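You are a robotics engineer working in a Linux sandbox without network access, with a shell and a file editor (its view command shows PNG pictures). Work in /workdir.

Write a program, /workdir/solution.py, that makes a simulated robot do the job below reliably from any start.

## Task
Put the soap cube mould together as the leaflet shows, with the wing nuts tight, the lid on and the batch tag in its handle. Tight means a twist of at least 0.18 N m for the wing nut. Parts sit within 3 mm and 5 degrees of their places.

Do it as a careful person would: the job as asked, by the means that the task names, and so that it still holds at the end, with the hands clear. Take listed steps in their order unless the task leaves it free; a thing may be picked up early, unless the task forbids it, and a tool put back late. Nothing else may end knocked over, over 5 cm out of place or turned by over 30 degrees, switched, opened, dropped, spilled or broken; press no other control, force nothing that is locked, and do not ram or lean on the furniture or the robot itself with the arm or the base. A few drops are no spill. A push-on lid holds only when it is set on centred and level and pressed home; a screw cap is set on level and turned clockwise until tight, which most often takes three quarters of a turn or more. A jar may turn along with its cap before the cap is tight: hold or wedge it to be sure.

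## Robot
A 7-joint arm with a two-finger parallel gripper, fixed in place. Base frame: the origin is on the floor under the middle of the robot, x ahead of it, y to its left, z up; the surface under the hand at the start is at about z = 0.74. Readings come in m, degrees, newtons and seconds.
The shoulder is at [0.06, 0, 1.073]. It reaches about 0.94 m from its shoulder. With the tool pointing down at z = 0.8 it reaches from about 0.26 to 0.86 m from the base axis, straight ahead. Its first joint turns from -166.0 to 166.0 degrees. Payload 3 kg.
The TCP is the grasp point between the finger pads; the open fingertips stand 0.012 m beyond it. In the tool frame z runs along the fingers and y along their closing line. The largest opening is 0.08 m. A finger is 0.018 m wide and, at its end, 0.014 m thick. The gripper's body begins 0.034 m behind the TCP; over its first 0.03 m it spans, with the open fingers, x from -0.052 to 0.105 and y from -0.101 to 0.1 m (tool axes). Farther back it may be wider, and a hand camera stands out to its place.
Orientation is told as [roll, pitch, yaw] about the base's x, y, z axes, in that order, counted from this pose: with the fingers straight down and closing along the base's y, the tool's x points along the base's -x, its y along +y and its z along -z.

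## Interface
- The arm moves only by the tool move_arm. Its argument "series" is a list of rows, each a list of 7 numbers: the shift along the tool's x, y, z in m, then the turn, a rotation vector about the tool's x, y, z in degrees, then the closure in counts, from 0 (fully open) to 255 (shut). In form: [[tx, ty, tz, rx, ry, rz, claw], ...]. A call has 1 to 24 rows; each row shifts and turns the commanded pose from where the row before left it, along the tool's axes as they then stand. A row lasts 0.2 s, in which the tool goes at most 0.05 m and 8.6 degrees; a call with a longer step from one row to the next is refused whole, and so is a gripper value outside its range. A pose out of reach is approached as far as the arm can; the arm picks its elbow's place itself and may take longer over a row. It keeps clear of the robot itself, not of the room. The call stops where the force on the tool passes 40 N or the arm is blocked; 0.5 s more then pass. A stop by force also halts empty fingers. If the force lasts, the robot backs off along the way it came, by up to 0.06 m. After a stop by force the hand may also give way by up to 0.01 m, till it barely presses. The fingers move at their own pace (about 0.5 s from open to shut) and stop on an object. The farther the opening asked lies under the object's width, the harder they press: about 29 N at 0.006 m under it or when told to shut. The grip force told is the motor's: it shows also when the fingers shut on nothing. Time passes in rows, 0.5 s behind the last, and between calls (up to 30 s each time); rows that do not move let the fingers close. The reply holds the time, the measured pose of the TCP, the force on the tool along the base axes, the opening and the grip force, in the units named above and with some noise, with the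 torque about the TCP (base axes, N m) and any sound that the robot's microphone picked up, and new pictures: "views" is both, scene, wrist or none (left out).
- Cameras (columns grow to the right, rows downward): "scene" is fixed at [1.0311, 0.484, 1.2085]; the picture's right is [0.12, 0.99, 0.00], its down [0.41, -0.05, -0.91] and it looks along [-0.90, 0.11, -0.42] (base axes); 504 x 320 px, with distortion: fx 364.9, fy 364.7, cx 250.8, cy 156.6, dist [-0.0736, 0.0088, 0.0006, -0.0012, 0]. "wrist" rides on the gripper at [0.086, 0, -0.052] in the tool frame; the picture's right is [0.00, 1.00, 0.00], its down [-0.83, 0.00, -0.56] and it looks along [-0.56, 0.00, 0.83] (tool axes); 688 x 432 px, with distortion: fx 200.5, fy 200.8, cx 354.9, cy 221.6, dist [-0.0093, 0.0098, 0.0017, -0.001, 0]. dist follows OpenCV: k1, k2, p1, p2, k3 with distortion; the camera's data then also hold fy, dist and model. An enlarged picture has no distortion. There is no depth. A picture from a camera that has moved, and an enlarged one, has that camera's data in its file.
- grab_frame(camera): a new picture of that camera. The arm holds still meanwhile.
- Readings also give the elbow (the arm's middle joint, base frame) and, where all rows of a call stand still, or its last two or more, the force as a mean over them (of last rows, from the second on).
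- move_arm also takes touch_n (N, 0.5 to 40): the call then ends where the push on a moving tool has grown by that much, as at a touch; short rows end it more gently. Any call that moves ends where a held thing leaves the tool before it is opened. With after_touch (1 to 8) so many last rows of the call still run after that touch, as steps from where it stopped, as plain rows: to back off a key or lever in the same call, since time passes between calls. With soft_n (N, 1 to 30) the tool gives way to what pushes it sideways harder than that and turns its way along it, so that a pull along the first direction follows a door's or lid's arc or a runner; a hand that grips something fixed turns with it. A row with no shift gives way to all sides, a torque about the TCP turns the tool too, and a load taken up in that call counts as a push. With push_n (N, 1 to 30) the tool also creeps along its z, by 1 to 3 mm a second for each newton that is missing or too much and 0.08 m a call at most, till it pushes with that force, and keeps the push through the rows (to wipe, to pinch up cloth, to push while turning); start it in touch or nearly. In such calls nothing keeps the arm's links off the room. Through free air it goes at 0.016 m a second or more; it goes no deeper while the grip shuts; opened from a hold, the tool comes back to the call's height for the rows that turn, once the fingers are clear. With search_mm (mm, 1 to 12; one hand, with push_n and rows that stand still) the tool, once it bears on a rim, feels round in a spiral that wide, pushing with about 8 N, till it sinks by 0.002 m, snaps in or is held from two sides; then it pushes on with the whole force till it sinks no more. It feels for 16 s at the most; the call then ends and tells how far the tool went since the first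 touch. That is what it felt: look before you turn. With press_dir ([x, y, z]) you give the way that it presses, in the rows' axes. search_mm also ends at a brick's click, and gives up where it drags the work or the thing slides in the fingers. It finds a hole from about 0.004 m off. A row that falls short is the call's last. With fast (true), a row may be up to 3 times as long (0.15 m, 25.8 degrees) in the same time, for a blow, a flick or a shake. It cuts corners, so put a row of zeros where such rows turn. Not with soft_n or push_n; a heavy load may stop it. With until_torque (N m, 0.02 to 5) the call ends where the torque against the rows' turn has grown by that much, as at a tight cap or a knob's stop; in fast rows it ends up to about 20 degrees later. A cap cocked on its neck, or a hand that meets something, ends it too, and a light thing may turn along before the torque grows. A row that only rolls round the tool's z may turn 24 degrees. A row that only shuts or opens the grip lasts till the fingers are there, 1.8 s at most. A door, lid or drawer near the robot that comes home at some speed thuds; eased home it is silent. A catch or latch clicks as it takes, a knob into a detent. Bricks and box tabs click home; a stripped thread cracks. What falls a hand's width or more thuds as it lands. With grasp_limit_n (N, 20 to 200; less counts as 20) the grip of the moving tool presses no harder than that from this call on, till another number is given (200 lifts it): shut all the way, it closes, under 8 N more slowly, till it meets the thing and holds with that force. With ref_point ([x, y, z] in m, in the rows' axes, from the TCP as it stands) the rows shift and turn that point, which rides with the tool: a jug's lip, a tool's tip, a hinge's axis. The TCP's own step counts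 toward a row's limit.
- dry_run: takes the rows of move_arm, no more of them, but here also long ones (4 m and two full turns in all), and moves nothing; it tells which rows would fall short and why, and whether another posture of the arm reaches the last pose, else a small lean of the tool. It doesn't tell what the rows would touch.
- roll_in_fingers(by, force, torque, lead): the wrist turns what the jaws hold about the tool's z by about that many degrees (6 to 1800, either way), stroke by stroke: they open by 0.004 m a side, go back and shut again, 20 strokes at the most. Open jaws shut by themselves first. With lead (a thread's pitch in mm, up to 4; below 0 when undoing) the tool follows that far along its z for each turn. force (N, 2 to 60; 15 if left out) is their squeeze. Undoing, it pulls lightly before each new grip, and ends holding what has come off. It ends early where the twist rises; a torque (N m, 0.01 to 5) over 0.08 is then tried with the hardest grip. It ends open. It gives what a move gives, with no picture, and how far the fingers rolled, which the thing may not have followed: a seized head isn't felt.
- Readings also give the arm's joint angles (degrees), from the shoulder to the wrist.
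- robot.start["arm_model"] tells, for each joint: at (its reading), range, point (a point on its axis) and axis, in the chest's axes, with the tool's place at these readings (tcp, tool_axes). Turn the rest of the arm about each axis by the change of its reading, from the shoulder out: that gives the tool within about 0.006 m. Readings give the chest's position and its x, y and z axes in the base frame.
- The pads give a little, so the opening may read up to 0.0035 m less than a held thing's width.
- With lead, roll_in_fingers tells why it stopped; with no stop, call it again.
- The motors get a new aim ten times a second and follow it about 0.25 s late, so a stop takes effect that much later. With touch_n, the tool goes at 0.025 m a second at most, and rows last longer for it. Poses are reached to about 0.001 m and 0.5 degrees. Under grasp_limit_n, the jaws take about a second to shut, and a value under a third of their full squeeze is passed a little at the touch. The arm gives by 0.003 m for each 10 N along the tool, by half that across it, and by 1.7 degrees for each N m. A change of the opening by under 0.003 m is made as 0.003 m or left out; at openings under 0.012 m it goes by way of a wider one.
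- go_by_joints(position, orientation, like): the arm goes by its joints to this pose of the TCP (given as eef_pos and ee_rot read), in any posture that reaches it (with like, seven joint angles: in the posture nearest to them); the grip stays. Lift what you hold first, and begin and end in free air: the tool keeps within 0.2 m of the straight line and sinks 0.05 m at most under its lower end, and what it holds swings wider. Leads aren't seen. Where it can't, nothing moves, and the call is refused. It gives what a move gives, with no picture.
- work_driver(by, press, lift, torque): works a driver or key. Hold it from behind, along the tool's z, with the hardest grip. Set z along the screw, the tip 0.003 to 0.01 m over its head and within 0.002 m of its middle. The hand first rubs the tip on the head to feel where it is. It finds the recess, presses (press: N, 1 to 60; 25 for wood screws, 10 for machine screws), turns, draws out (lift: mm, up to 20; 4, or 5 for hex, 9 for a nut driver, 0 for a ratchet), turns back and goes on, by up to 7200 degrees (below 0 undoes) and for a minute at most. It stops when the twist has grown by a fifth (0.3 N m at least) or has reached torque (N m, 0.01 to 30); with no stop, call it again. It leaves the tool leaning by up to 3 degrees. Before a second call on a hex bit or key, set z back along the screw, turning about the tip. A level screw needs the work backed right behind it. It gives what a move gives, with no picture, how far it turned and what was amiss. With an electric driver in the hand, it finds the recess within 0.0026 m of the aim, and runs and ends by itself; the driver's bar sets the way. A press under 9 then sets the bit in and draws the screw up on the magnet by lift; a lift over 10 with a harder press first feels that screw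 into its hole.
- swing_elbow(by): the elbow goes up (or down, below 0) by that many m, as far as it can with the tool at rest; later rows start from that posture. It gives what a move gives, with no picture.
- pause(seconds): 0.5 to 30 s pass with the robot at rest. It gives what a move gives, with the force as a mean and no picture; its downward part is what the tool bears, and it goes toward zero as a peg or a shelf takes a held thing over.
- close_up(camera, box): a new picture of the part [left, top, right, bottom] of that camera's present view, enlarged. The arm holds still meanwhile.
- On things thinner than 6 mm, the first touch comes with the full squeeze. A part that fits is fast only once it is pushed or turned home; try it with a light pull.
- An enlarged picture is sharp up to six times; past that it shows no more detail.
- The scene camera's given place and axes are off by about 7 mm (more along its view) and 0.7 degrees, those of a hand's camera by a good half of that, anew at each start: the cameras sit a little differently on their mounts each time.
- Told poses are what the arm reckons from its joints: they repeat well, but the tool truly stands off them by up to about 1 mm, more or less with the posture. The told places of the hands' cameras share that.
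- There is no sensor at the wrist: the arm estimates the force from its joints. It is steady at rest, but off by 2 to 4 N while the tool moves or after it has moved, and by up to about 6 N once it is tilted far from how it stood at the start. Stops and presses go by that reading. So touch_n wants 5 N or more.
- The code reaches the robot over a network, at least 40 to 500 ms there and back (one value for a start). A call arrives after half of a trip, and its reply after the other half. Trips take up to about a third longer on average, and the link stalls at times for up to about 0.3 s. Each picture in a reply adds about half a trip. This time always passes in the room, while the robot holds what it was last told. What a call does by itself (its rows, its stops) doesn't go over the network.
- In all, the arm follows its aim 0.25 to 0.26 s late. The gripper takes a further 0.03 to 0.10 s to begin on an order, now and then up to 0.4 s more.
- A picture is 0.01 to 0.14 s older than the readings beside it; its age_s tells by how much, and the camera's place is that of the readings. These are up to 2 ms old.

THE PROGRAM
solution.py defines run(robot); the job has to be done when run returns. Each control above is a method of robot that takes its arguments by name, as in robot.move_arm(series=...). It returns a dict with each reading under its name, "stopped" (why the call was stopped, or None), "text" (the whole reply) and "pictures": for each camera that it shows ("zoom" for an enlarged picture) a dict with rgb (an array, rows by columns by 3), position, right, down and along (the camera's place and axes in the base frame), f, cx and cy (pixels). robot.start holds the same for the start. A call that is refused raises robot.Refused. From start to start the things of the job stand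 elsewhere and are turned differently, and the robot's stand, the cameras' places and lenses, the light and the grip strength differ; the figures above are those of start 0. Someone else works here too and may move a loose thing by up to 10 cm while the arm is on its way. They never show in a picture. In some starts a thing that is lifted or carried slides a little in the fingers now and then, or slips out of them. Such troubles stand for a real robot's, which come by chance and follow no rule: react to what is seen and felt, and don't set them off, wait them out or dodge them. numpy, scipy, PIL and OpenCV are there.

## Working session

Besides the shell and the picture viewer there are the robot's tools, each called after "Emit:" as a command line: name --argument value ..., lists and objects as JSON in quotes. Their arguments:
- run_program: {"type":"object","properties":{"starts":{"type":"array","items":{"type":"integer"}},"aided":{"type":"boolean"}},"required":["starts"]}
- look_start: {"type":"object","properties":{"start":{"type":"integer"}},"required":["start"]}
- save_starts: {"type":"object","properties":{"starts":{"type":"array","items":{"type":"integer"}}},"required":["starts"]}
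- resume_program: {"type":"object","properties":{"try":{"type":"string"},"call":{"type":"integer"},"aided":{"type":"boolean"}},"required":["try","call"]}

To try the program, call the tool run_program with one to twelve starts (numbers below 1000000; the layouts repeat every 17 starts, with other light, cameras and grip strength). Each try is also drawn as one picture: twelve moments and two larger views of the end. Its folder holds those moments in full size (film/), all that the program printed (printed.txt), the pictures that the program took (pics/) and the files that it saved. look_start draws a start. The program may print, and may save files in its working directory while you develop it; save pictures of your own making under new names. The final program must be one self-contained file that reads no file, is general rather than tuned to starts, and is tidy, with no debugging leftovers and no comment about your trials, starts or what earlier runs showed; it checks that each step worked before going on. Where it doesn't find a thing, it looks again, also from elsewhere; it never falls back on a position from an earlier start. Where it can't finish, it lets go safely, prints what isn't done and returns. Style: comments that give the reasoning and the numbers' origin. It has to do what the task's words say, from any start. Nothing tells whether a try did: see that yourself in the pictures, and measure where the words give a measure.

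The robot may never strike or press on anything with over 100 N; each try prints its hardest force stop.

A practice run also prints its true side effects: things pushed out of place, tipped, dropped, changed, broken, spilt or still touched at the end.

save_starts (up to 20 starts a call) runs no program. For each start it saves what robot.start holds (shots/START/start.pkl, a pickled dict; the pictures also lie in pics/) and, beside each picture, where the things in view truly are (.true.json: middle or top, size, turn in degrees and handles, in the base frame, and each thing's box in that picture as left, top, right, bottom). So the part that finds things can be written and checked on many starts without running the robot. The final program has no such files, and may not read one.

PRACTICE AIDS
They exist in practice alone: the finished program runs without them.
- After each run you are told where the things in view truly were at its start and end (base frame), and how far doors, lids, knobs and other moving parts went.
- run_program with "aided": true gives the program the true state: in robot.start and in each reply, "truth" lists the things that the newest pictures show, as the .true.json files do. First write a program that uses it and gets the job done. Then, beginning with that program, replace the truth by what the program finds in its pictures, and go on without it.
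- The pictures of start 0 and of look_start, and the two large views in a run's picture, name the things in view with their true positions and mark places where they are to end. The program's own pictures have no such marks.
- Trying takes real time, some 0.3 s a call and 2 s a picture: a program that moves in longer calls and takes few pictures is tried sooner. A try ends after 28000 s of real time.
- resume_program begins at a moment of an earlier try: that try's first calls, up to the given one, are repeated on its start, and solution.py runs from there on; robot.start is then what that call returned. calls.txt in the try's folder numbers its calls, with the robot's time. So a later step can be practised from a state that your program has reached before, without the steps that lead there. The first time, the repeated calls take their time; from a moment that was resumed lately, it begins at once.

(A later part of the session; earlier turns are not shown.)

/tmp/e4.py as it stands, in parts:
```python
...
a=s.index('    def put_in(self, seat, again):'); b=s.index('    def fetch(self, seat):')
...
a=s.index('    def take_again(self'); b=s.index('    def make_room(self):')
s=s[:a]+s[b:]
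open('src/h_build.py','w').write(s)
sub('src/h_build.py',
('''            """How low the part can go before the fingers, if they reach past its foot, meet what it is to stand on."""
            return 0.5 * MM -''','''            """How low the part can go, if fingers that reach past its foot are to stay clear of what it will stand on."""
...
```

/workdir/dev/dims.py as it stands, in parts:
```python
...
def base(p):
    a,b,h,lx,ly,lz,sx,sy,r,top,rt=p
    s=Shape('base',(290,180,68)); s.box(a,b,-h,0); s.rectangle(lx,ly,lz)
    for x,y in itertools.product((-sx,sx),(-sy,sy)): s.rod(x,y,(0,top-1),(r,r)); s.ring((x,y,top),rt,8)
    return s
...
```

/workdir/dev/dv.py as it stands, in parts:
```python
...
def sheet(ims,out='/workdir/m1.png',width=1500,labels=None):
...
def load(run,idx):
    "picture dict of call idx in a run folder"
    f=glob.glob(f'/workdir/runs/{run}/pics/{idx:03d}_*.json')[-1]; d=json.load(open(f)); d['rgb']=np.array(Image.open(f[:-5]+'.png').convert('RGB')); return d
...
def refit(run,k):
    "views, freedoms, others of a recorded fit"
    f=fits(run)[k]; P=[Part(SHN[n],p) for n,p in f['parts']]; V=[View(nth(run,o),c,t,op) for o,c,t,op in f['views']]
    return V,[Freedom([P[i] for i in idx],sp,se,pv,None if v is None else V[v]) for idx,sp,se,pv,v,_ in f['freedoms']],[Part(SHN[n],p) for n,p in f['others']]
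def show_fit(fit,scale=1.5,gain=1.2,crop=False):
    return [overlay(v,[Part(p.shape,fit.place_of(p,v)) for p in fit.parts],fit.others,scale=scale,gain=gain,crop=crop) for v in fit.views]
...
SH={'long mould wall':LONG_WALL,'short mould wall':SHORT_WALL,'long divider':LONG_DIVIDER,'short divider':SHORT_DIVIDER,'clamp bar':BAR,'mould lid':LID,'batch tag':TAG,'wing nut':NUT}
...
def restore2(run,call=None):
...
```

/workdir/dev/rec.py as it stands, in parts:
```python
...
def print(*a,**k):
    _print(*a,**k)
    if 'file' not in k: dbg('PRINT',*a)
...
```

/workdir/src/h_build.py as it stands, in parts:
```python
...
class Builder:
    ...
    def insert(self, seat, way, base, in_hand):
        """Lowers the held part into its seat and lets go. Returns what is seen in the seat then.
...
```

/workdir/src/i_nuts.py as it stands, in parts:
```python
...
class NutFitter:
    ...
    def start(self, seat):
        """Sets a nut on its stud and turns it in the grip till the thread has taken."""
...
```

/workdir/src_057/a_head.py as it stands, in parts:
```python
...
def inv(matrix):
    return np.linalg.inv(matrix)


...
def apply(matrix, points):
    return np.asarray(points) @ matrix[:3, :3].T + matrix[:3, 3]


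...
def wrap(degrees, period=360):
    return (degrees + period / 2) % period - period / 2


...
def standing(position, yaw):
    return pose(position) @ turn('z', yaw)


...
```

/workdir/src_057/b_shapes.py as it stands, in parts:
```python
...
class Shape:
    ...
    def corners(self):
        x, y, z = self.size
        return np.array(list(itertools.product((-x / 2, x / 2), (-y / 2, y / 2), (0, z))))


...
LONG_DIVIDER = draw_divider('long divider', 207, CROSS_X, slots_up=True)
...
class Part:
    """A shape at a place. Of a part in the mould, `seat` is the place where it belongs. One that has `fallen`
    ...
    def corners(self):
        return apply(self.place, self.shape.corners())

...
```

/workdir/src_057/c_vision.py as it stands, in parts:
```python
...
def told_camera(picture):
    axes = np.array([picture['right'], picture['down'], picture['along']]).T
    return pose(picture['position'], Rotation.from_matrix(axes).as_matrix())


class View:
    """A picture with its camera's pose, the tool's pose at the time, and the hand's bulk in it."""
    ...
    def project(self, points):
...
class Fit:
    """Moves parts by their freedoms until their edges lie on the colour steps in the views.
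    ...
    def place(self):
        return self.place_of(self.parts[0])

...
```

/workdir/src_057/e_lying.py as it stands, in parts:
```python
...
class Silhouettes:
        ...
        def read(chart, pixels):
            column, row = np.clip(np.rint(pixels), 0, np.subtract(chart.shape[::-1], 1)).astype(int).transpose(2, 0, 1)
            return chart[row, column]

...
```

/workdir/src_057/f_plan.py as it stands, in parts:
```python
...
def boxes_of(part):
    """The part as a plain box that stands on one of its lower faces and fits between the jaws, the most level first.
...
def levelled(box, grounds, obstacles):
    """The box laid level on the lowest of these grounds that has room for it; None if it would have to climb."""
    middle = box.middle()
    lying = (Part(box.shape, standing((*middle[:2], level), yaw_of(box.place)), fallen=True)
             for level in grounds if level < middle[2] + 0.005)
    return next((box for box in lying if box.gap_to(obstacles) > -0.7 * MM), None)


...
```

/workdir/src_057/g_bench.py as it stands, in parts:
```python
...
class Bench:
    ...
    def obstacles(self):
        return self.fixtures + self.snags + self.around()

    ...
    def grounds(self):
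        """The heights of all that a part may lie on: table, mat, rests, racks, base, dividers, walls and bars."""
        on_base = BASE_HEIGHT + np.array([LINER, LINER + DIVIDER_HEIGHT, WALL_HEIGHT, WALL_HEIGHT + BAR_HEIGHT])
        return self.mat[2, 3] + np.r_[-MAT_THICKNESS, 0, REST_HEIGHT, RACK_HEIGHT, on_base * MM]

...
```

```bash
cd /workdir && cat > dev/t60.py <<'E'
exec(open('/workdir/dev/dv.py').read())
run='059_start7'
arm,bench,L=restore2(run,288)
V,F,O=refit(run,266); fit=Fit(V,F,O)
p=Part(LONG_DIVIDER,fit.place,fallen=True)
print((inv(bench.base)@p.place).round(3)); print((apply(inv(bench.base),p.corners())*1e3).round(0))
print([(q.shape.name,(q.place[:3,3]*1e3).round()) for q in bench.built])
sheet(show_fit(fit,scale=.7))
pickle.dump(p.place,open('/tmp/p60.pkl','wb'))
E
python3 dev/t60.py
```

```text
[[-0.96 -0.29  0.07  0.03]
 [ 0.07 -0.01  1.   -0.05]
 [-0.28  0.96  0.03  0.03]
 [ 0.    0.    0.    1.  ]]
[[129. -62.  59.]
 [132. -18.  60.]
 [128. -62.  62.]
 [131. -18.  63.]
 [-69. -47.   0.]
 [-66.  -3.   2.]
 [-69. -47.   3.]
 [-66.  -3.   4.]]
[('long wall', array([ 0., 71.,  0.])), ('long wall', array([  0., -69.,   0.])), ('short wall', array([106.,   1.,   0.])), ('short wall', array([-106.,    1.,    0.])), ('long divider', array([ 0., 22.,  1.]))]
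```

View /workdir/m1.png

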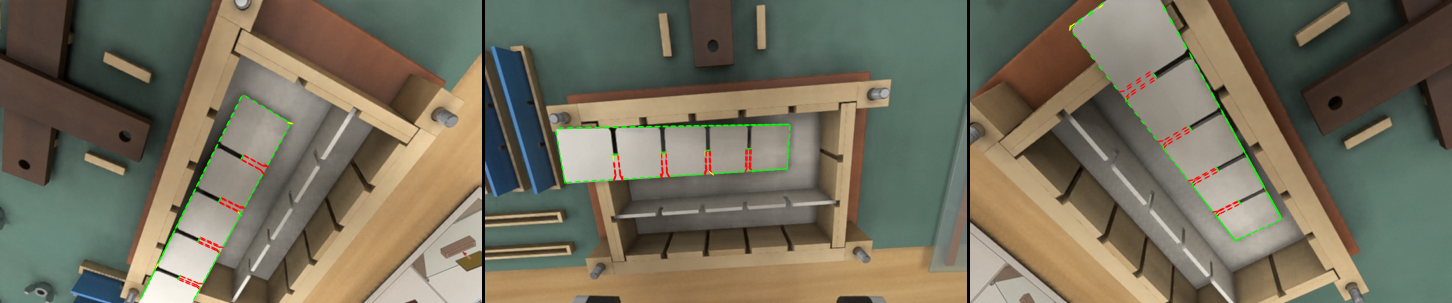

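```bash
cd /workdir && cat > dev/t61.py <<'E'
exec(open('/workdir/dev/dv.py').read())
run='059_start7'
arm,bench,L=restore2(run,288)
p=Part(LONG_DIVIDER,pickle.load(open('/tmp/p60.pkl','rb')),fallen=True)
_,box,hold=next(boxes_of(p))
l=levelled(box,bench.grounds(),bench.obstacles()); print('levelled at',None if l is None else (l.place[2,3]-bench.base[2,3])*1e3)
names=set()
for s in range(17):
    T={}
    for c in ('scene','wrist'):
        for t in json.load(open(f'/workdir/shots/{s}/pics/000_{c}.true.json'))['things']: T[t['name']]=t
    names|=set(T)
    b=next(t for n,t in T.items() if 'base' in n); c=np.array(b['centre']); yaw=b['yaw']; across=np.degrees(np.arctan2(c[1],c[0]-.06))-90; yaw=across+wrap(yaw-across,180); B=standing(c,yaw)
    print(s,c.round(2),round(yaw),[(n,(apply(inv(B),t.get('centre',t.get('top')))*1e3).round().astype(int).tolist(),t.get('size')) for n,t in T.items() if n not in SH and 'base' not in n][:4])
print(names)
E
python3 dev/t61.py | cut -c1-260
```

```text
levelled at -20.000000000000018
0 [0.16 0.67 0.79] 0 []
1 [0.16 0.62 0.79] 0 []
2 [0.18 0.72 0.79] -1 []
3 [0.12 0.68 0.79] -1 []
4 [0.12 0.62 0.79] -1 []
5 [0.14 0.62 0.79] 1 []
6 [0.16 0.72 0.79] 0 []
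7 [0.14 0.73 0.79] -2 []
8 [0.1  0.71 0.79] 0 []
9 [0.41 0.6  0.79] -45 []
10 [0.16 0.72 0.79] 0 []
11 [0.2  0.61 0.79] 0 []
12 [0.22 0.62 0.79] 0 []
13 [0.16 0.72 0.79] 0 []
14 [0.16 0.72 0.79] 0 []
15 [0.11 0.63 0.79] 0 []
16 [0.22 0.67 0.79] 0 []
{'batch tag', 'long divider', 'long mould wall', 'clamp bar', 'short mould wall', 'short divider', 'cube mould base', 'wing nut', 'mould lid'}
```

```bash
cd /workdir && cat > dev/t62.py <<'E'
exec(open('/workdir/dev/dv.py').read())
ims=[]
for s in (0,5,8,12,16,9):
    st=pickle.load(open(f'/workdir/shots/{s}/start.pkl','rb')); p=st['pictures']['scene']; v=View(p,told_camera(p))
    T={}
    for c in ('scene','wrist'):
        for t in json.load(open(f'/workdir/shots/{s}/pics/000_{c}.true.json'))['things']: T[t['name']]=t
    b=T['cube mould base']; c=np.array(b['centre']); c[2]=.749; yaw=b['yaw']; across=np.degrees(np.arctan2(c[1],c[0]-.06))-90; yaw=across+wrap(yaw-across,180); B=standing(c,yaw)
    im=np.ascontiguousarray(np.clip(v.rgb,0,255).astype(np.uint8))
    def L(a,b,col):
        q=v.project(apply(B,np.linspace(a,b,12))); cv2.polylines(im,[q.round().astype(np.int32)],False,col,1)
    for z in (0,.1,.2,.3): L((-.3,.16,z),(.3,.16,z),(255,0,0))
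    for z in (0,.2,.4): L((-.645,-.3,z),(-.645,.4,z),(0,255,255))
    ims.append(im)
sheet(ims,width=1530)
E
python3 dev/t62.py
```

```text
(no output)
```

View /workdir/m1.png

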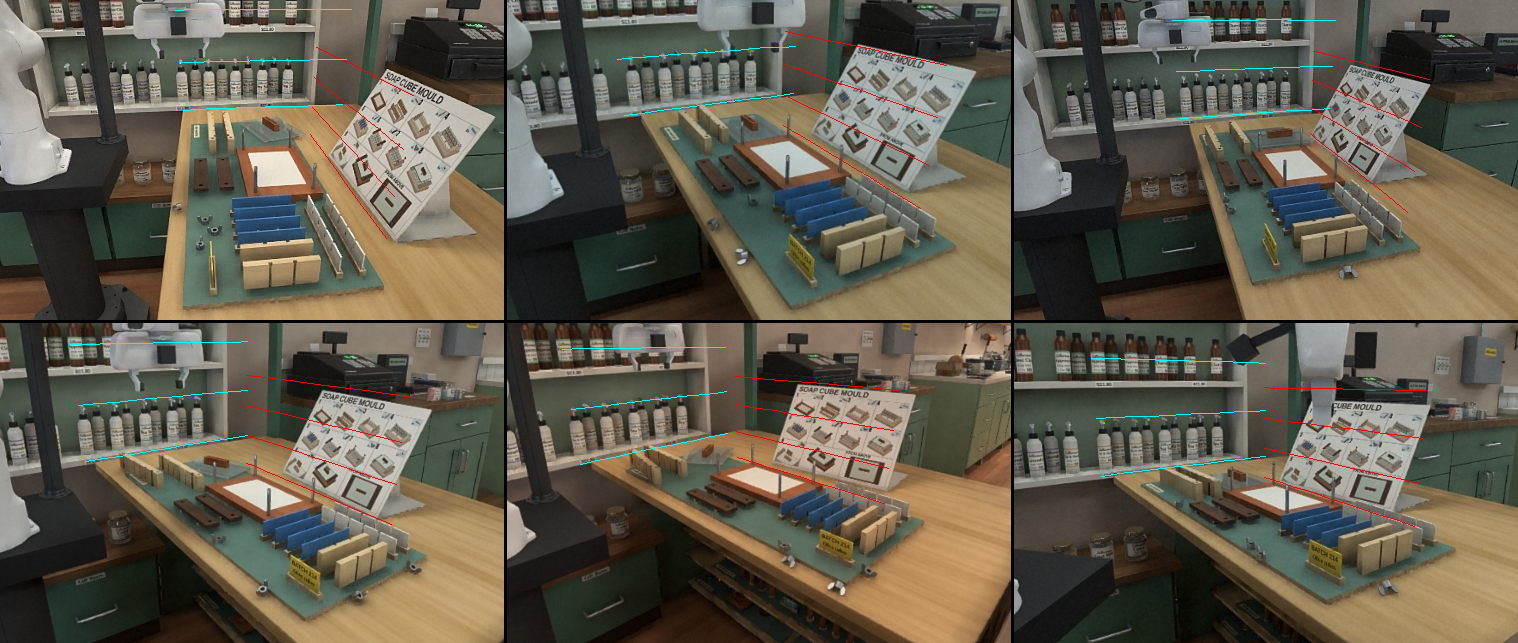

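```bash
cd /workdir && cat > dev/t62.py <<'E'
exec(open('/workdir/dev/dv.py').read())
C={0:((328,153),(395,238),(390,70),None),5:((812-507,142),(903-507,193),(858-507,46),(977-507,68)),8:((1310-1014,141),(1377-1014,186),(1352-1014,63),(1432-1014,80)),
 12:((283,477-323),(376,516-323),(323,390-323),(431,408-323)),16:((770-507,462-323),(886-507,489-323),(799-507,384-323),(922-507,393-323)),9:((1281-1014,484-323),(1404-1014,513-323),(1304-1014,400-323),(1432-1014,403-323))}
for s,c4 in C.items():
    st=pickle.load(open(f'/workdir/shots/{s}/start.pkl','rb')); p=st['pictures']['scene']; v=View(p,told_camera(p))
    T={}
    for c in ('scene','wrist'):
        for t in json.load(open(f'/workdir/shots/{s}/pics/000_{c}.true.json'))['things']: T[t['name']]=t
    b=T['cube mould base']; c=np.array(b['centre']); c[2]=.749; yaw=b['yaw']; across=np.degrees(np.arctan2(c[1],c[0]-.06))-90; yaw=across+wrap(yaw-across,180); B=standing(c,yaw)
    def hit(px,ax,val):
        from scipy.optimize import least_squares as ls
        f=lambda q: v.project(apply(B,np.insert(q,ax,val)[None]))[0]-px
        return np.insert(ls(f,(0,.2) if ax==2 else (.3,.2)).x,ax,val)
    bl,br=hit(c4[0],2,-.009),hit(c4[1],2,-.009)
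    print(s,(bl*1e3).round(),(br*1e3).round(),(hit(c4[2],0,bl[0])*1e3).round(),None if c4[3] is None else (hit(c4[3],0,br[0])*1e3).round())
E
python3 dev/t62.py; sed -n 1,70p src/c_vision.py
```

```text
0 [-152.  180.   -9.] [291. 186.  -9.] [-152.  349.  252.] None
5 [-145.  174.   -9.] [221. 188.  -9.] [-145.  316.  267.] [221. 362. 266.]
8 [-241.  138.   -9.] [148. 174.  -9.] [-241.  281.  263.] [148. 297. 268.]
12 [-128.  183.   -9.] [238. 186.  -9.] [-128.  341.  255.] [238. 368. 247.]
16 [-190.  228.   -9.] [246. 283.  -9.] [-190.  382.  265.] [246. 457. 266.]
9 [-217.  169.   -9.] [210. 243.  -9.] [-217.  259.  260.] [210. 324. 267.]

# --------------------------------------------------------------------------- pictures and edge fits

def told_camera(picture):
    axes = np.array([picture['right'], picture['down'], picture['along']]).T
    return pose(picture['position'], Rotation.from_matrix(axes).as_matrix())


class View:
    """A picture with its camera's pose, the tool's pose at the time, and the hand's bulk in it."""

    def __init__(self, picture, camera, tool=None, opening=0.0):
        self.rgb = np.asarray(picture['rgb'], np.float32)
        self.focal = np.array([picture['f'], picture.get('fy', picture['f'])])
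        self.centre = np.array([picture['cx'], picture['cy']])
        self.dist = picture.get('dist')
        self.extent = np.array(self.rgb.shape[1::-1])
        self.camera, self.tool = camera, tool
        self.hand = np.zeros((0, Shape.FACES, 4))
        if tool is not None:
            # 1 mm oversize, so that no edge of the hand is taken for a part's.
            solids = Part(draw_hand(round(opening / MM)), tool).solids() - (0, 0, 0, MM)
            self.hand = solids[(solids @ camera[:, 3]).max(axis=1) > 0]

    @property
    def eye(self):
        return self.camera[:3, 3]

    def project(self, points):
        local = (np.asarray(points) - self.eye) @ self.camera[:3, :3]
        # What lies behind the camera is thrown far out of the picture.
        xy = np.where(local[..., 2:] > 0.005, local[..., :2] / np.maximum(local[..., 2:], 0.005), 9.0)
        if self.dist is not None:
            k1, k2, p1, p2 = self.dist[:4]
            x, y = xy[..., 0], xy[..., 1]
            r = np.minimum(x * x + y * y, 2.0 * np.sum((self.extent / 2 / self.focal) ** 2))
            gain = 1 + k1 * r + k2 * r * r
            xy = np.stack([x * gain + 2 * p1 * x * y + p2 * (r + 2 * x * x),
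                           y * gain + 2 * p2 * x * y + p1 * (r + 2 * y * y)], -1)
        return xy * self.focal + self.centre

    def ground(self, pixels, level):
        """The points at this height that the pixels show (in a picture without distortion)."""
        flat = (pixels - self.centre) / self.focal
        rays = np.concatenate([flat, np.ones_like(flat[..., :1])], axis=-1) @ self.camera[:3, :3].T
        return self.eye + rays * ((level - self.eye[2]) / np.minimum(rays[..., 2], -0.1))[..., None]

    def per_mm(self, point):
        return self.focal[0] * MM / np.linalg.norm(point - self.eye)

    def edge_chart(self, per_mm, blur):
        """The direction of the colour step at each pixel, doubled, so that it is the same from dark to light as from
        light to dark. A clear step counts as 1 however strong it is; then all is blurred by so many mm."""
        down, across = np.gradient(cv2.GaussianBlur(self.rgb, None, 0.3 * per_mm), axis=(0, 1))
        doubled = np.sum((across + 1j * down) ** 2, axis=-1) * (per_mm / (np.linalg.norm(self.rgb, axis=-1) + 40)) ** 2
        return ndimage.gaussian_filter(doubled / (np.abs(doubled) + 0.08 ** 2), blur * per_mm).astype(np.complex64)

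    def inside(self, pixels, margin=2):
        return np.all((pixels > margin) & (pixels < self.extent - 1 - margin), axis=-1)

    def sample(self, pixels):
        """Colours at a two-dimensional array of pixels."""
        return cv2.remap(self.rgb, pixels.astype(np.float32), None, cv2.INTER_LINEAR, borderMode=cv2.BORDER_REPLICATE)

    def shows(self, pixels):
        """Which pixels lie in the picture and not on the hand, which is looked for at every fourth one."""
        grid = np.stack(np.meshgrid(*(np.arange(0, size + 4, 4) for size in self.extent)), axis=-1)
        rays = np.dstack([(grid - self.centre) / self.focal, np.ones(grid.shape[:2])])
        on_hand = self.hidden(apply(self.camera, rays.reshape(-1, 3)), self.hand).reshape(grid.shape[:2])
        column, row = np.moveaxis(np.rint(np.clip(pixels, 0, self.extent) / 4).astype(int), -1, 0)
```

```bash
cd /workdir && grep -n "passed\|over 40\|force on the tool pass" runs/059_start*/dbg.txt | cut -c1-190 | head -20; python3 - <<'E'
import pickle,json,numpy as np
for s in range(17):
    st=pickle.load(open(f'/workdir/shots/{s}/start.pkl','rb')); T={}
    for c in ('scene','wrist'):
        for t in json.load(open(f'/workdir/shots/{s}/pics/000_{c}.true.json'))['things']: T[t['name']]=t
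    c=T['cube mould base']['centre']; e=st['eef_pos']
    print(s,round(np.degrees(np.arctan2(c[1],c[0]-.06))),round(np.degrees(np.arctan2(e[1],e[0]-.06))),end=' | ')
E
```

```text
runs/059_start0/dbg.txt:274:[775|690]    stopped: stopped in row 1: the force on the tool passed its limit at 40 N (the  [-0.8 -0.2 -1. ] [ 0.21  0.17 -0.02] 19.0
runs/059_start7/dbg.txt:974:[1960|1929]    stopped: stopped in row 3: the force on the tool passed its limit at 43 N (the  [-0.9 -2.8  6. ] [ 0.05 -0.35 -0.02] 2.2
runs/059_start7/dbg.txt:994:[2018|2021]    stopped: stopped in row 4: the force on the tool passed its limit at 42 N (the  [-0.2 -1.8  4.6] [ 0.04 -0.28 -0.03] 2.4
runs/059_start7/dbg.txt:1000:[2022|2024]    stopped: stopped in row 4: the force on the tool passed its limit at 53 N (the  [-0.8 -0.8  5.5] [ 0.19 -0.34 -0.09] 2.2
runs/059_start7/dbg.txt:1005:[2026|2026]    stopped: stopped in row 4: the force on the tool passed its limit at 54 N (the  [-1.3 -1.8  4.4] [ 0.17 -0.36  0.05] 2.4
runs/059_start7/dbg.txt:1010:[2030|2028]    stopped: stopped in row 4: the force on the tool passed its limit at 60 N (the  [ 1.9 -1.7 -1.2] [ 0.33  0.01 -0.16] 2.2
runs/059_start7/dbg.txt:1202:[2533|2627]    stopped: the force on the tool passed its limit at 249 N (the readings are from [ 9.9 -2.2 -1. ] [ 0.04  0.63 -0.27] 79.9
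runs/059_start7/dbg.txt:1203:[2538|2627]    stopped: the force on the tool passed its limit at 40 N (the readings are from  [ 1.2 -0.7  0.5] [ 0.23 -0.15  0.03] 79.9
runs/059_start7/dbg.txt:1204:[2541|2627]    stopped: the force on the tool passed its limit at 56 N (the readings are from  [ 1.1 -0.9 -0.5] [ 0.06 -0.14 -0.19] 79.9
0 81 79 | 1 81 62 | 2 80 79 | 3 85 109 | 4 85 118 | 5 82 67 | 6 82 33 | 7 83 100 | 8 87 108 | 9 60 7 | 10 82 81 | 11 77 76 | 12 76 72 | 13 82 80 | 14 82 108 | 15 86 77 | 16 77 102 | 
```

```bash
cd /workdir && python3 - <<'E'
import pickle,json,numpy as np,glob
for d in sorted(glob.glob('/workdir/shots/*'),key=lambda d:int(d.split('/')[-1])):
    s=int(d.split('/')[-1]); st=pickle.load(open(f'{d}/start.pkl','rb')); T={}
    for c in ('scene','wrist'):
        for t in json.load(open(f'{d}/pics/000_{c}.true.json'))['things']: T[t['name']]=t
    if 'cube mould base' not in T: print(s,'no base'); continue
    c=np.array(T['cube mould base']['centre']); p=st['pictures']['scene']; a=np.array(p['along']); e=np.array(p['position']); q=e+a*(0.769-e[2])/a[2]
    print(s,((q-c)[:2]*1e3).round().astype(int),end=' | ')
E
echo; sed -n 965,1012p runs/059_start7/dbg.txt | grep -v "  mould" | cut -c1-170; echo; sed -n 215,276p runs/059_start0/dbg.txt | cut -c1-170
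```

```text
0 [-90 -74] | 1 [-36 -72] | 2 [-245  306] | 3 [-181  -96] | 4 [-44 -61] | 5 [-53 -52] | 6 [-105  -53] | 7 [-134   33] | 8 [-66 -78] | 9 [-75 204] | 10 [-95  16] | 11 [-85  26] | 12 [-100   38] | 13 [-122  -69] | 14 [-201  -38] | 15 [-81  63] | 16 [-29   7] | 
[1948|1925]    stopped: stopped in row 4: the force on the tool changed by as much as was aske [ 1.1 -4.6  1.5] [-0.15 -0.29  0.  ] 2.2
[1950|1927]   down  [ 1.6 -1.   0. ] [-0.93 -0.58  4.85  0.3   0.05 -0.03] [ 1.1 -4.6  1.5] lowest -24.96
[1953|1927]    stopped: stopped in row 4: the force on the tool changed by as much as was aske [ 2.4 -3.2  1.4] [-0.26 -0.16 -0.03] 2.2
[1955|1929]   down  [-1.6  1.   0. ] [-0.84 -0.4   5.22 -0.84  0.32  0.08] [ 2.4 -3.2  1.4] lowest -25.32
[1956|1929] PRINT the short divider would not go in; looking again
[1960|1929]    stopped: stopped in row 3: the force on the tool passed its limit at 43 N (the  [-0.9 -2.8  6. ] [ 0.05 -0.35 -0.02] 2.2
[1970|1941]   in seat [ 0.21 -0.53  2.94 -0.64 -0.32 -0.31] 0.54
[1985|1942]   mat [-5.7   0.06  0.    0.   -0.   -0.08]
[1995|1947]   mat [ 1.66 -0.11  0.   -0.   -0.    0.02]
[1995|2009]   measured short divider near [409.09 649.45 771.66] at [366.48 651.94 772.13] tilt 0.0 yaw -92.03 fallen False 0.9
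[1995|2009] survey 5 views, missing ['wing nut']
[1995|2009] ===== short divider grasp 0 0 0 42.0 yaw 88 way 180.0  t 3320.7
[1999|2010]   part  [-0.22  0.21  0.01  0.07 -0.06 -0.05] 0.94 0.91 65
[2004|2010]   lifted 2.2 [ 0.  -0.7 -1.2] [ 0.05 -0.32 -0.06]
[2018|2021]    stopped: stopped in row 4: the force on the tool passed its limit at 42 N (the  [-0.2 -1.8  4.6] [ 0.04 -0.28 -0.03] 2.4
[2019|2021]    stopped: stopped in row 4: the force on the tool changed by as much as was aske [-0.8 -1.3  2.8] [ 0.01 -0.19 -0.08] 2.2
[2021|2024]   down  [0. 0. 0.] [ 13.05   5.07  76.53   1.4  -23.89   0.41] [-0.8 -1.3  2.8] lowest -26.71
[2022|2024]    stopped: stopped in row 4: the force on the tool passed its limit at 53 N (the  [-0.8 -0.8  5.5] [ 0.19 -0.34 -0.09] 2.2
[2023|2024]    stopped: stopped in row 4: the force on the tool changed by as much as was aske [-0.3  0.2  4.1] [ 0.08 -0.09 -0.05] 2.2
[2025|2026]   down  [0. 0. 0.] [  7.59   6.7   82.13   1.26 -12.83   0.09] [-0.3  0.2  4.1] lowest -21.74
[2026|2026]    stopped: stopped in row 4: the force on the tool passed its limit at 54 N (the  [-1.3 -1.8  4.4] [ 0.17 -0.36  0.05] 2.4
[2027|2026]    stopped: stopped in row 4: the force on the tool changed by as much as was aske [-2.6 -0.3  5.1] [ 0.15 -0.42  0.08] 2.2
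[2029|2028]   down  [0. 0. 0.] [ 8.95  7.46 83.36  1.88 -8.17  0.49] [-2.6 -0.3  5.1] lowest -20.79
[2030|2028]    stopped: stopped in row 4: the force on the tool passed its limit at 60 N (the  [ 1.9 -1.7 -1.2] [ 0.33  0.01 -0.16] 2.2
[2031|2028]    stopped: stopped in row 15: the force on the tool changed by as much as was ask [ 4.  -2.5 -1.1] [ 0.04 -0.2  -0.05] 2.2

[516|392]   in seat [ 0.75 -0.55  0.39 -0.5   0.06  0.06] 0.85
[516|392] ===== clamp bar grasp 0 0 0 6.8 yaw 0 way 180.0  t 778.6
[520|393]   part  [ 0.19 -0.41  0.11  0.03  0.07  0.06] 0.92 0.94 117
[525|393]   lifted 35.4 [ 1.2 -1.5 -2. ] [0.25 0.11 0.05]
[529|393] INJECTED DROP over seat
[530|393] PRINT injected clamp bar; looking again
[535|400]   mould again [ 1.1  -0.44 -0.34 -0.15 -0.11 -0.04] [np.float64(0.75), np.float64(0.75), np.float64(0.18), np.float64(0.75), np.float64(0.21), np.float64(0.53),
[539|401]   mould [-0.34  0.38  0.03 -0.1  -0.07  0.03] 0.88 | part [-0.13  0.39  1.02  0.14  0.16  0.54] 0.62 193
[539|402]   mould [-0.33  0.38  0.02 -0.11 -0.08  0.03] 0.88 | part [ 0.17  0.59 -0.5   0.46 -2.25  0.68] 0.88 188
[539|402]   in seat [-0.24  0.18  3.65  0.54 -2.36  0.65] 0.88
[539|402] ===== again clamp bar grasp 0 0 0 13.8
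[547|403]   mould [-0.29 -0.14  0.14 -0.07 -0.    0.04] 0.88 | part [-0.05  0.12 -0.11  0.73  0.15 -0.1 ] 0.86 160
[547|404]   mould [-0.29 -0.14  0.14 -0.07 -0.    0.03] 0.88 | part [-0.12  0.14 -0.1   0.79  0.18 -0.08] 0.86 160
[552|405]   mould [-0.09  0.34  0.23 -0.02  0.   -0.  ] 0.88 | part [-0.02  0.03  0.02  0.35 -0.03  0.06] 0.86 158
[552|406]   mould [-0.08  0.34  0.22 -0.02  0.   -0.  ] 0.88 | part [-0.02  0.03  0.02  0.35 -0.04  0.06] 0.87 158
[552|406]   down  [0. 0. 0.] [-0.32 -1.08  1.16 -0.29 -0.   -0.03] [ 0.  -1.  -0.7] lowest -0.2
[556|407]   mould [ 0.23 -0.21  0.16 -0.11 -0.12 -0.03] 0.88 | part [ 0.23 -0.92  0.59  0.15  0.12  0.1 ] 0.85 193
[556|408]   mould [ 0.22 -0.21  0.18 -0.11 -0.11 -0.03] 0.88 | part [ 0.21 -0.92 -3.38  0.14  0.13  0.1 ] 0.85 193
[556|408]   in seat [ 0.28 -0.79  0.68  0.27  0.01  0.13] 0.85
[571|409]   mat [ 0.55 -0.26  0.    0.    0.    0.07]
[571|411] spots [ 248. -173.] [ 206. -191.] [ 132. -248.] [ 290. -201.]
[578|435]   nut [411.1  498.27 750.13] tilt 0.99 xtilt -0.73 yaw 100.87 low 749.99 0.8
[586|459]   nut [371.1  479.35 750.82] tilt 0.38 xtilt 0.26 yaw 87.29 low 750.77 0.76
[594|483]   nut [295.51 425.48 748.98] tilt 95.2 xtilt 17.87 yaw 6.25 low 740.65 0.8
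[602|507]   nut [451.9  468.38 750.44] tilt 0.69 xtilt -0.69 yaw -13.49 low 750.34 0.76
[602|507] survey 5 views, missing []
[602|507] ===== nut [0.12 0.07] pitch 0.0 yaws 332.64 68.64 t 950.4
[607|508]   over nut [ 0.46  0.03 -0.   -0.    0.   -0.3 ] 0.78
[611|508]   at nut [-0.19 -0.51  0.12 -0.1   0.1  -0.02] [ 2.4 -2.3  0.2]
[613|508]   lifted 31.6 [ 0.2 -3.2 -2.9]
[617|508] INJECTED DROP 0.08
[618|508] PRINT injected wing nut; looking again
[622|515]   mould again [ 0.03 -0.2   0.3  -0.16 -0.03 -0.03] [np.float64(0.82), np.float64(0.82), np.float64(0.22), np.float64(0.82), np.float64(0.19), np.float64(0.52),
[628|539]   nut [281.22 733.61 856.67] tilt 107.53 xtilt -59.77 yaw 122.28 low 837.5 0.46
[646|540]   mat [0.11 0.08 0.   0.   0.   0.05]
[646|542] spots [ 246. -171.] [ 288. -201.] [ 132. -247.] [ 318. -163.] [ 300. -161.] [189. 127.]
[653|566]   nut [411.08 498.23 750.79] tilt 1.16 xtilt 0.88 yaw -79.06 low 750.62 0.78
[661|590]   nut [451.94 468.4  750.06] tilt 0.69 xtilt 0.62 yaw 166.53 low 749.96 0.77
[669|614]   nut [295.46 425.42 749.08] tilt 95.16 xtilt 17.92 yaw 6.42 low 740.75 0.8
[677|638]   nut [479.62 512.94 762.47] tilt 123.96 xtilt 0.17 yaw -27.06 low 750.41 0.79
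[677|638] survey 6 views, missing []
[677|638] ===== nut [0.12 0.07] pitch 0.0 yaws 332.63 68.63 t 1124.0
[682|639]   over nut [-0.03  0.25  0.    0.    0.    0.28] 0.79
[686|639]   at nut [-0.37  0.4  -0.04  0.1   0.    0.11] [0.5 0.  0.7]
[688|639]   lifted 31.6 [ 1.  -1.4 -1.1]
[695|640]   mould [ 0.14  0.73  0.59  0.01 -0.1   0.02] 0.87 | part [ 0.65  0.16 -0.29  0.01  0.12 -0.01] 0.89 69
[695|641]   mould [ 0.15  0.74  0.6   0.01 -0.1   0.03] 0.88 | part [ 0.77  0.15 -0.4   0.01  0.45 -0.02] 0.89 69
[695|641]   in hand [0.16 0.68 0.29 0.12 0.01 0.01]
[697|641]    stopped: stopped in row 5: the force on the tool changed by as much as was aske [-2.1 -1.3  0.5] [ 0.18 -0.24  0.2 ] 31.6
[697|641]   on stud [ 0.17 -0.11  7.9   0.22  0.11 -0.01] [-2.1 -1.3  0.5]
[700|641]   turned  [-0.19  0.26  7.09 -0.08  0.51 -0.31] [-0.1 -4.7  1.8] [0.13 0.15 0.08]
[709|665]   nut [290.71 738.86 837.  ] tilt 0.68 xtilt -0.68 yaw 68.44 low 836.9 0.83
[757|665]    stopped: stopped in row 6: the torque grew by the amount asked; the commanded p [-0.1  0.   1.9] [-0.03  0.05  0.19] 19.7
[758|665]   free [ 0.17 -0.11  0.21] 139.3
[759|665]    stopped: stopped in row 17: the torque grew by the amount asked; the commanded  [-0.1 -2.3  0.1] [0.39 0.15 0.48] 19.4
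[759|665]   tight True stroke 10 lean 0 [0.39 0.15 0.48] [-0.1 -2.3  0.1] 117.0 19.4
[767|689]   nut [291.15 737.84 830.21] tilt 0.6 xtilt 0.58 yaw 158.28 low 830.13 0.82
[767|689] ===== lid grasp 0 0 0 30.0 yaw -162 way 0.0  t 1320.3
[771|690]   part  [ 0.1   1.28  0.39 -0.2  -0.11 -0.07] 0.72 0.66 412
[775|690]    stopped: stopped in row 1: the force on the tool passed its limit at 40 N (the  [-0.8 -0.2 -1. ] [ 0.21  0.17 -0.02] 19.0
[776|690]   lifted 19.0 [ 0.8 -2.2 -4.2] [0.37 0.14 0.08]
[778|690] INJECTED DROP 0.32
```

```bash
cd /workdir && sed -n 190,214p runs/059_start0/dbg.txt | grep -v "  mould \[" | cut -c1-170; echo ...; sed -n 277,420p runs/059_start0/dbg.txt | grep -v "  mould \[" | grep -v "down  \[\|stopped: stopped in row .*changed" | cut -c1-170 | head -40;  grep "down  \[" runs/059_start0/dbg.txt | tail -4 | cut -c1-170
```

```text
[467|376]   in seat [ 1.18  0.57 -0.32 -0.2  -0.04 -0.37] 0.93
[467|376] ===== short divider grasp 0 0 0 42.0 yaw 90 way 0.0  t 720.1
[471|377]   part  [-0.01  0.95  0.13  0.12  0.05  0.01] 0.93 0.89 65
[476|377]   lifted 2.4 [-0.1 -2.2  1.4] [ 0.23  0.06 -0.02]
[485|381]   down  [0. 0. 0.] [ 0.01 -0.61 41.45 -0.32 -0.17  0.11] [ 1.8  0.2 -0.7] lowest -27.95
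[490|383]   down  [0. 0. 0.] [-3.79 -0.11 -0.64  0.1  -0.04  0.04] [0.3 0.  4.5] lowest -28.23
[494|385]   in seat [ 1.19  0.55 -0.25 -0.22 -0.04 -0.11] 0.95
[494|385] ===== clamp bar grasp -24 0 0 6.8 yaw 90 way 180.0  t 752.7
[498|386]   part  [ 1.25  0.08 -0.05 -0.05  0.   -0.09] 0.87 0.9 111
[503|386]   lifted 35.4 [ 1.4 -2.4 -2.4] [0.31 0.17 0.03]
[512|390]   down  [0. 0. 0.] [ 0.13  0.06  7.26 -0.5   0.07 -0.16] [0.9 0.6 0.2] lowest 6.55
...
[779|690] PRINT injected lid; looking again
[783|697]   mould again [ 0.71 -1.39  0.05 -0.14 -0.12 -0.36] [np.float64(0.81), np.float64(0.81), np.float64(0.22), np.float64(0.81), np.float64(0.18), np.float64(0.5), 
[787|699]   in seat [ 0.93 -0.5  -0.07  1.24 -0.19  0.01] 0.45
[802|700]   mat [ 0.23 -0.14  0.    0.    0.   -0.04]
[812|735]   measured lid near [-90.74 702.58 776.23] at [-90.81 703.25 775.05] tilt 3.92 yaw 15.81 fallen True 0.73
[812|735] survey 5 views, missing ['wing nut']
[812|735] ===== lid grasp 0 0 0 30.0 yaw 16 way 0.0 fallen t 1408.1
[819|735]   lifted 19.0 [-0.3 -3.9 -2.7] [ 0.48 -0.03  0.13]
[929|789] PRINT the lid would not go in; looking again
[939|796]   mould again [ 2.63 -1.02  0.14 -0.15 -0.06  0.2 ] [np.float64(0.71), np.float64(0.71), np.float64(0.21), np.float64(0.71), np.float64(0.18), np.float64(0.5), 
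[943|798]   in seat [-0.44  0.12 -3.71  0.23 -0.27 -0.12] 0.47
[961|799]   mat [-0.41  0.05  0.    0.    0.   -0.01]
[971|810]   measured lid near [-101.64  698.59  768.16] at [-102.12  699.13  767.75] tilt 0.0 yaw 15.14 fallen False 0.74
[971|810] survey 6 views, missing ['wing nut']
[971|810] ===== lid grasp 0 0 0 30.0 yaw 15 way 0.0  t 1614.1
[975|811]   part  [ 0.33 -0.03  0.13 -0.25  0.16  0.07] 0.76 0.79 412
[980|811]   lifted 19.0 [ 1.5 -0.6 -4. ] [0.14 0.25 0.08]
[1396|1019]   down  [1.6 1.  0. ] [ 1.75  1.83 15.31 -0.22  0.18 -0.08] [ 2.5 -2.2 -0.2] lowest -13.41
[1400|1021]   down  [-1.6 -1.   0. ] [-1.75 -1.65 15.72  0.05 -0.15 -0.12] [ 2.6 -2.5  0.9] lowest -13.55
[1404|1023]   down  [ 1.6 -1.   0. ] [ 1.61 -0.34 15.87 -0.03  0.04  0.12] [ 2.7 -0.9 -0.4] lowest -13.49
[1408|1025]   down  [-1.6  1.   0. ] [-1.85  0.59 15.54 -0.05 -0.12 -0.31] [ 3.1 -0.8 -1.2] lowest -13.55
```

View /workdir/runs/059_start0/film.png

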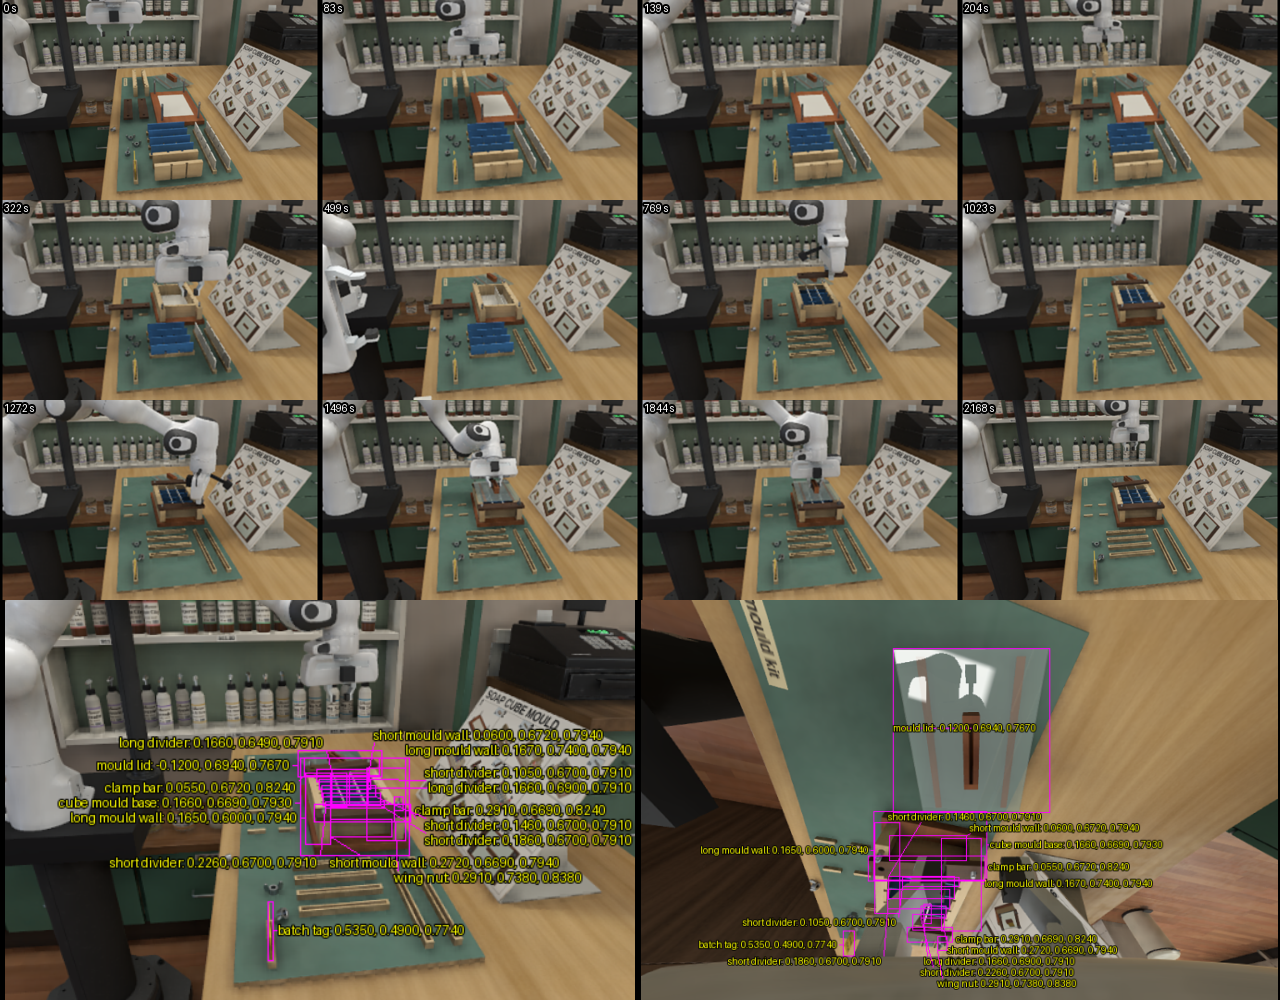

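```bash
cd /workdir && cat > dev/t63.py <<'E'
exec(open('/workdir/dev/dv.py').read())
run='059_start0'
ims=[]
for k in (407,641,697):
    V,F,O=refit(run,k); ims.append(cv2.resize(np.clip(V[0].rgb,0,255).astype(np.uint8),None,fx=.72,fy=.72))
sheet(ims,labels=['bar 2 in seat','nut over stud','after lid drop'])
E
python3 dev/t63.py
```

```text
(no output)
```

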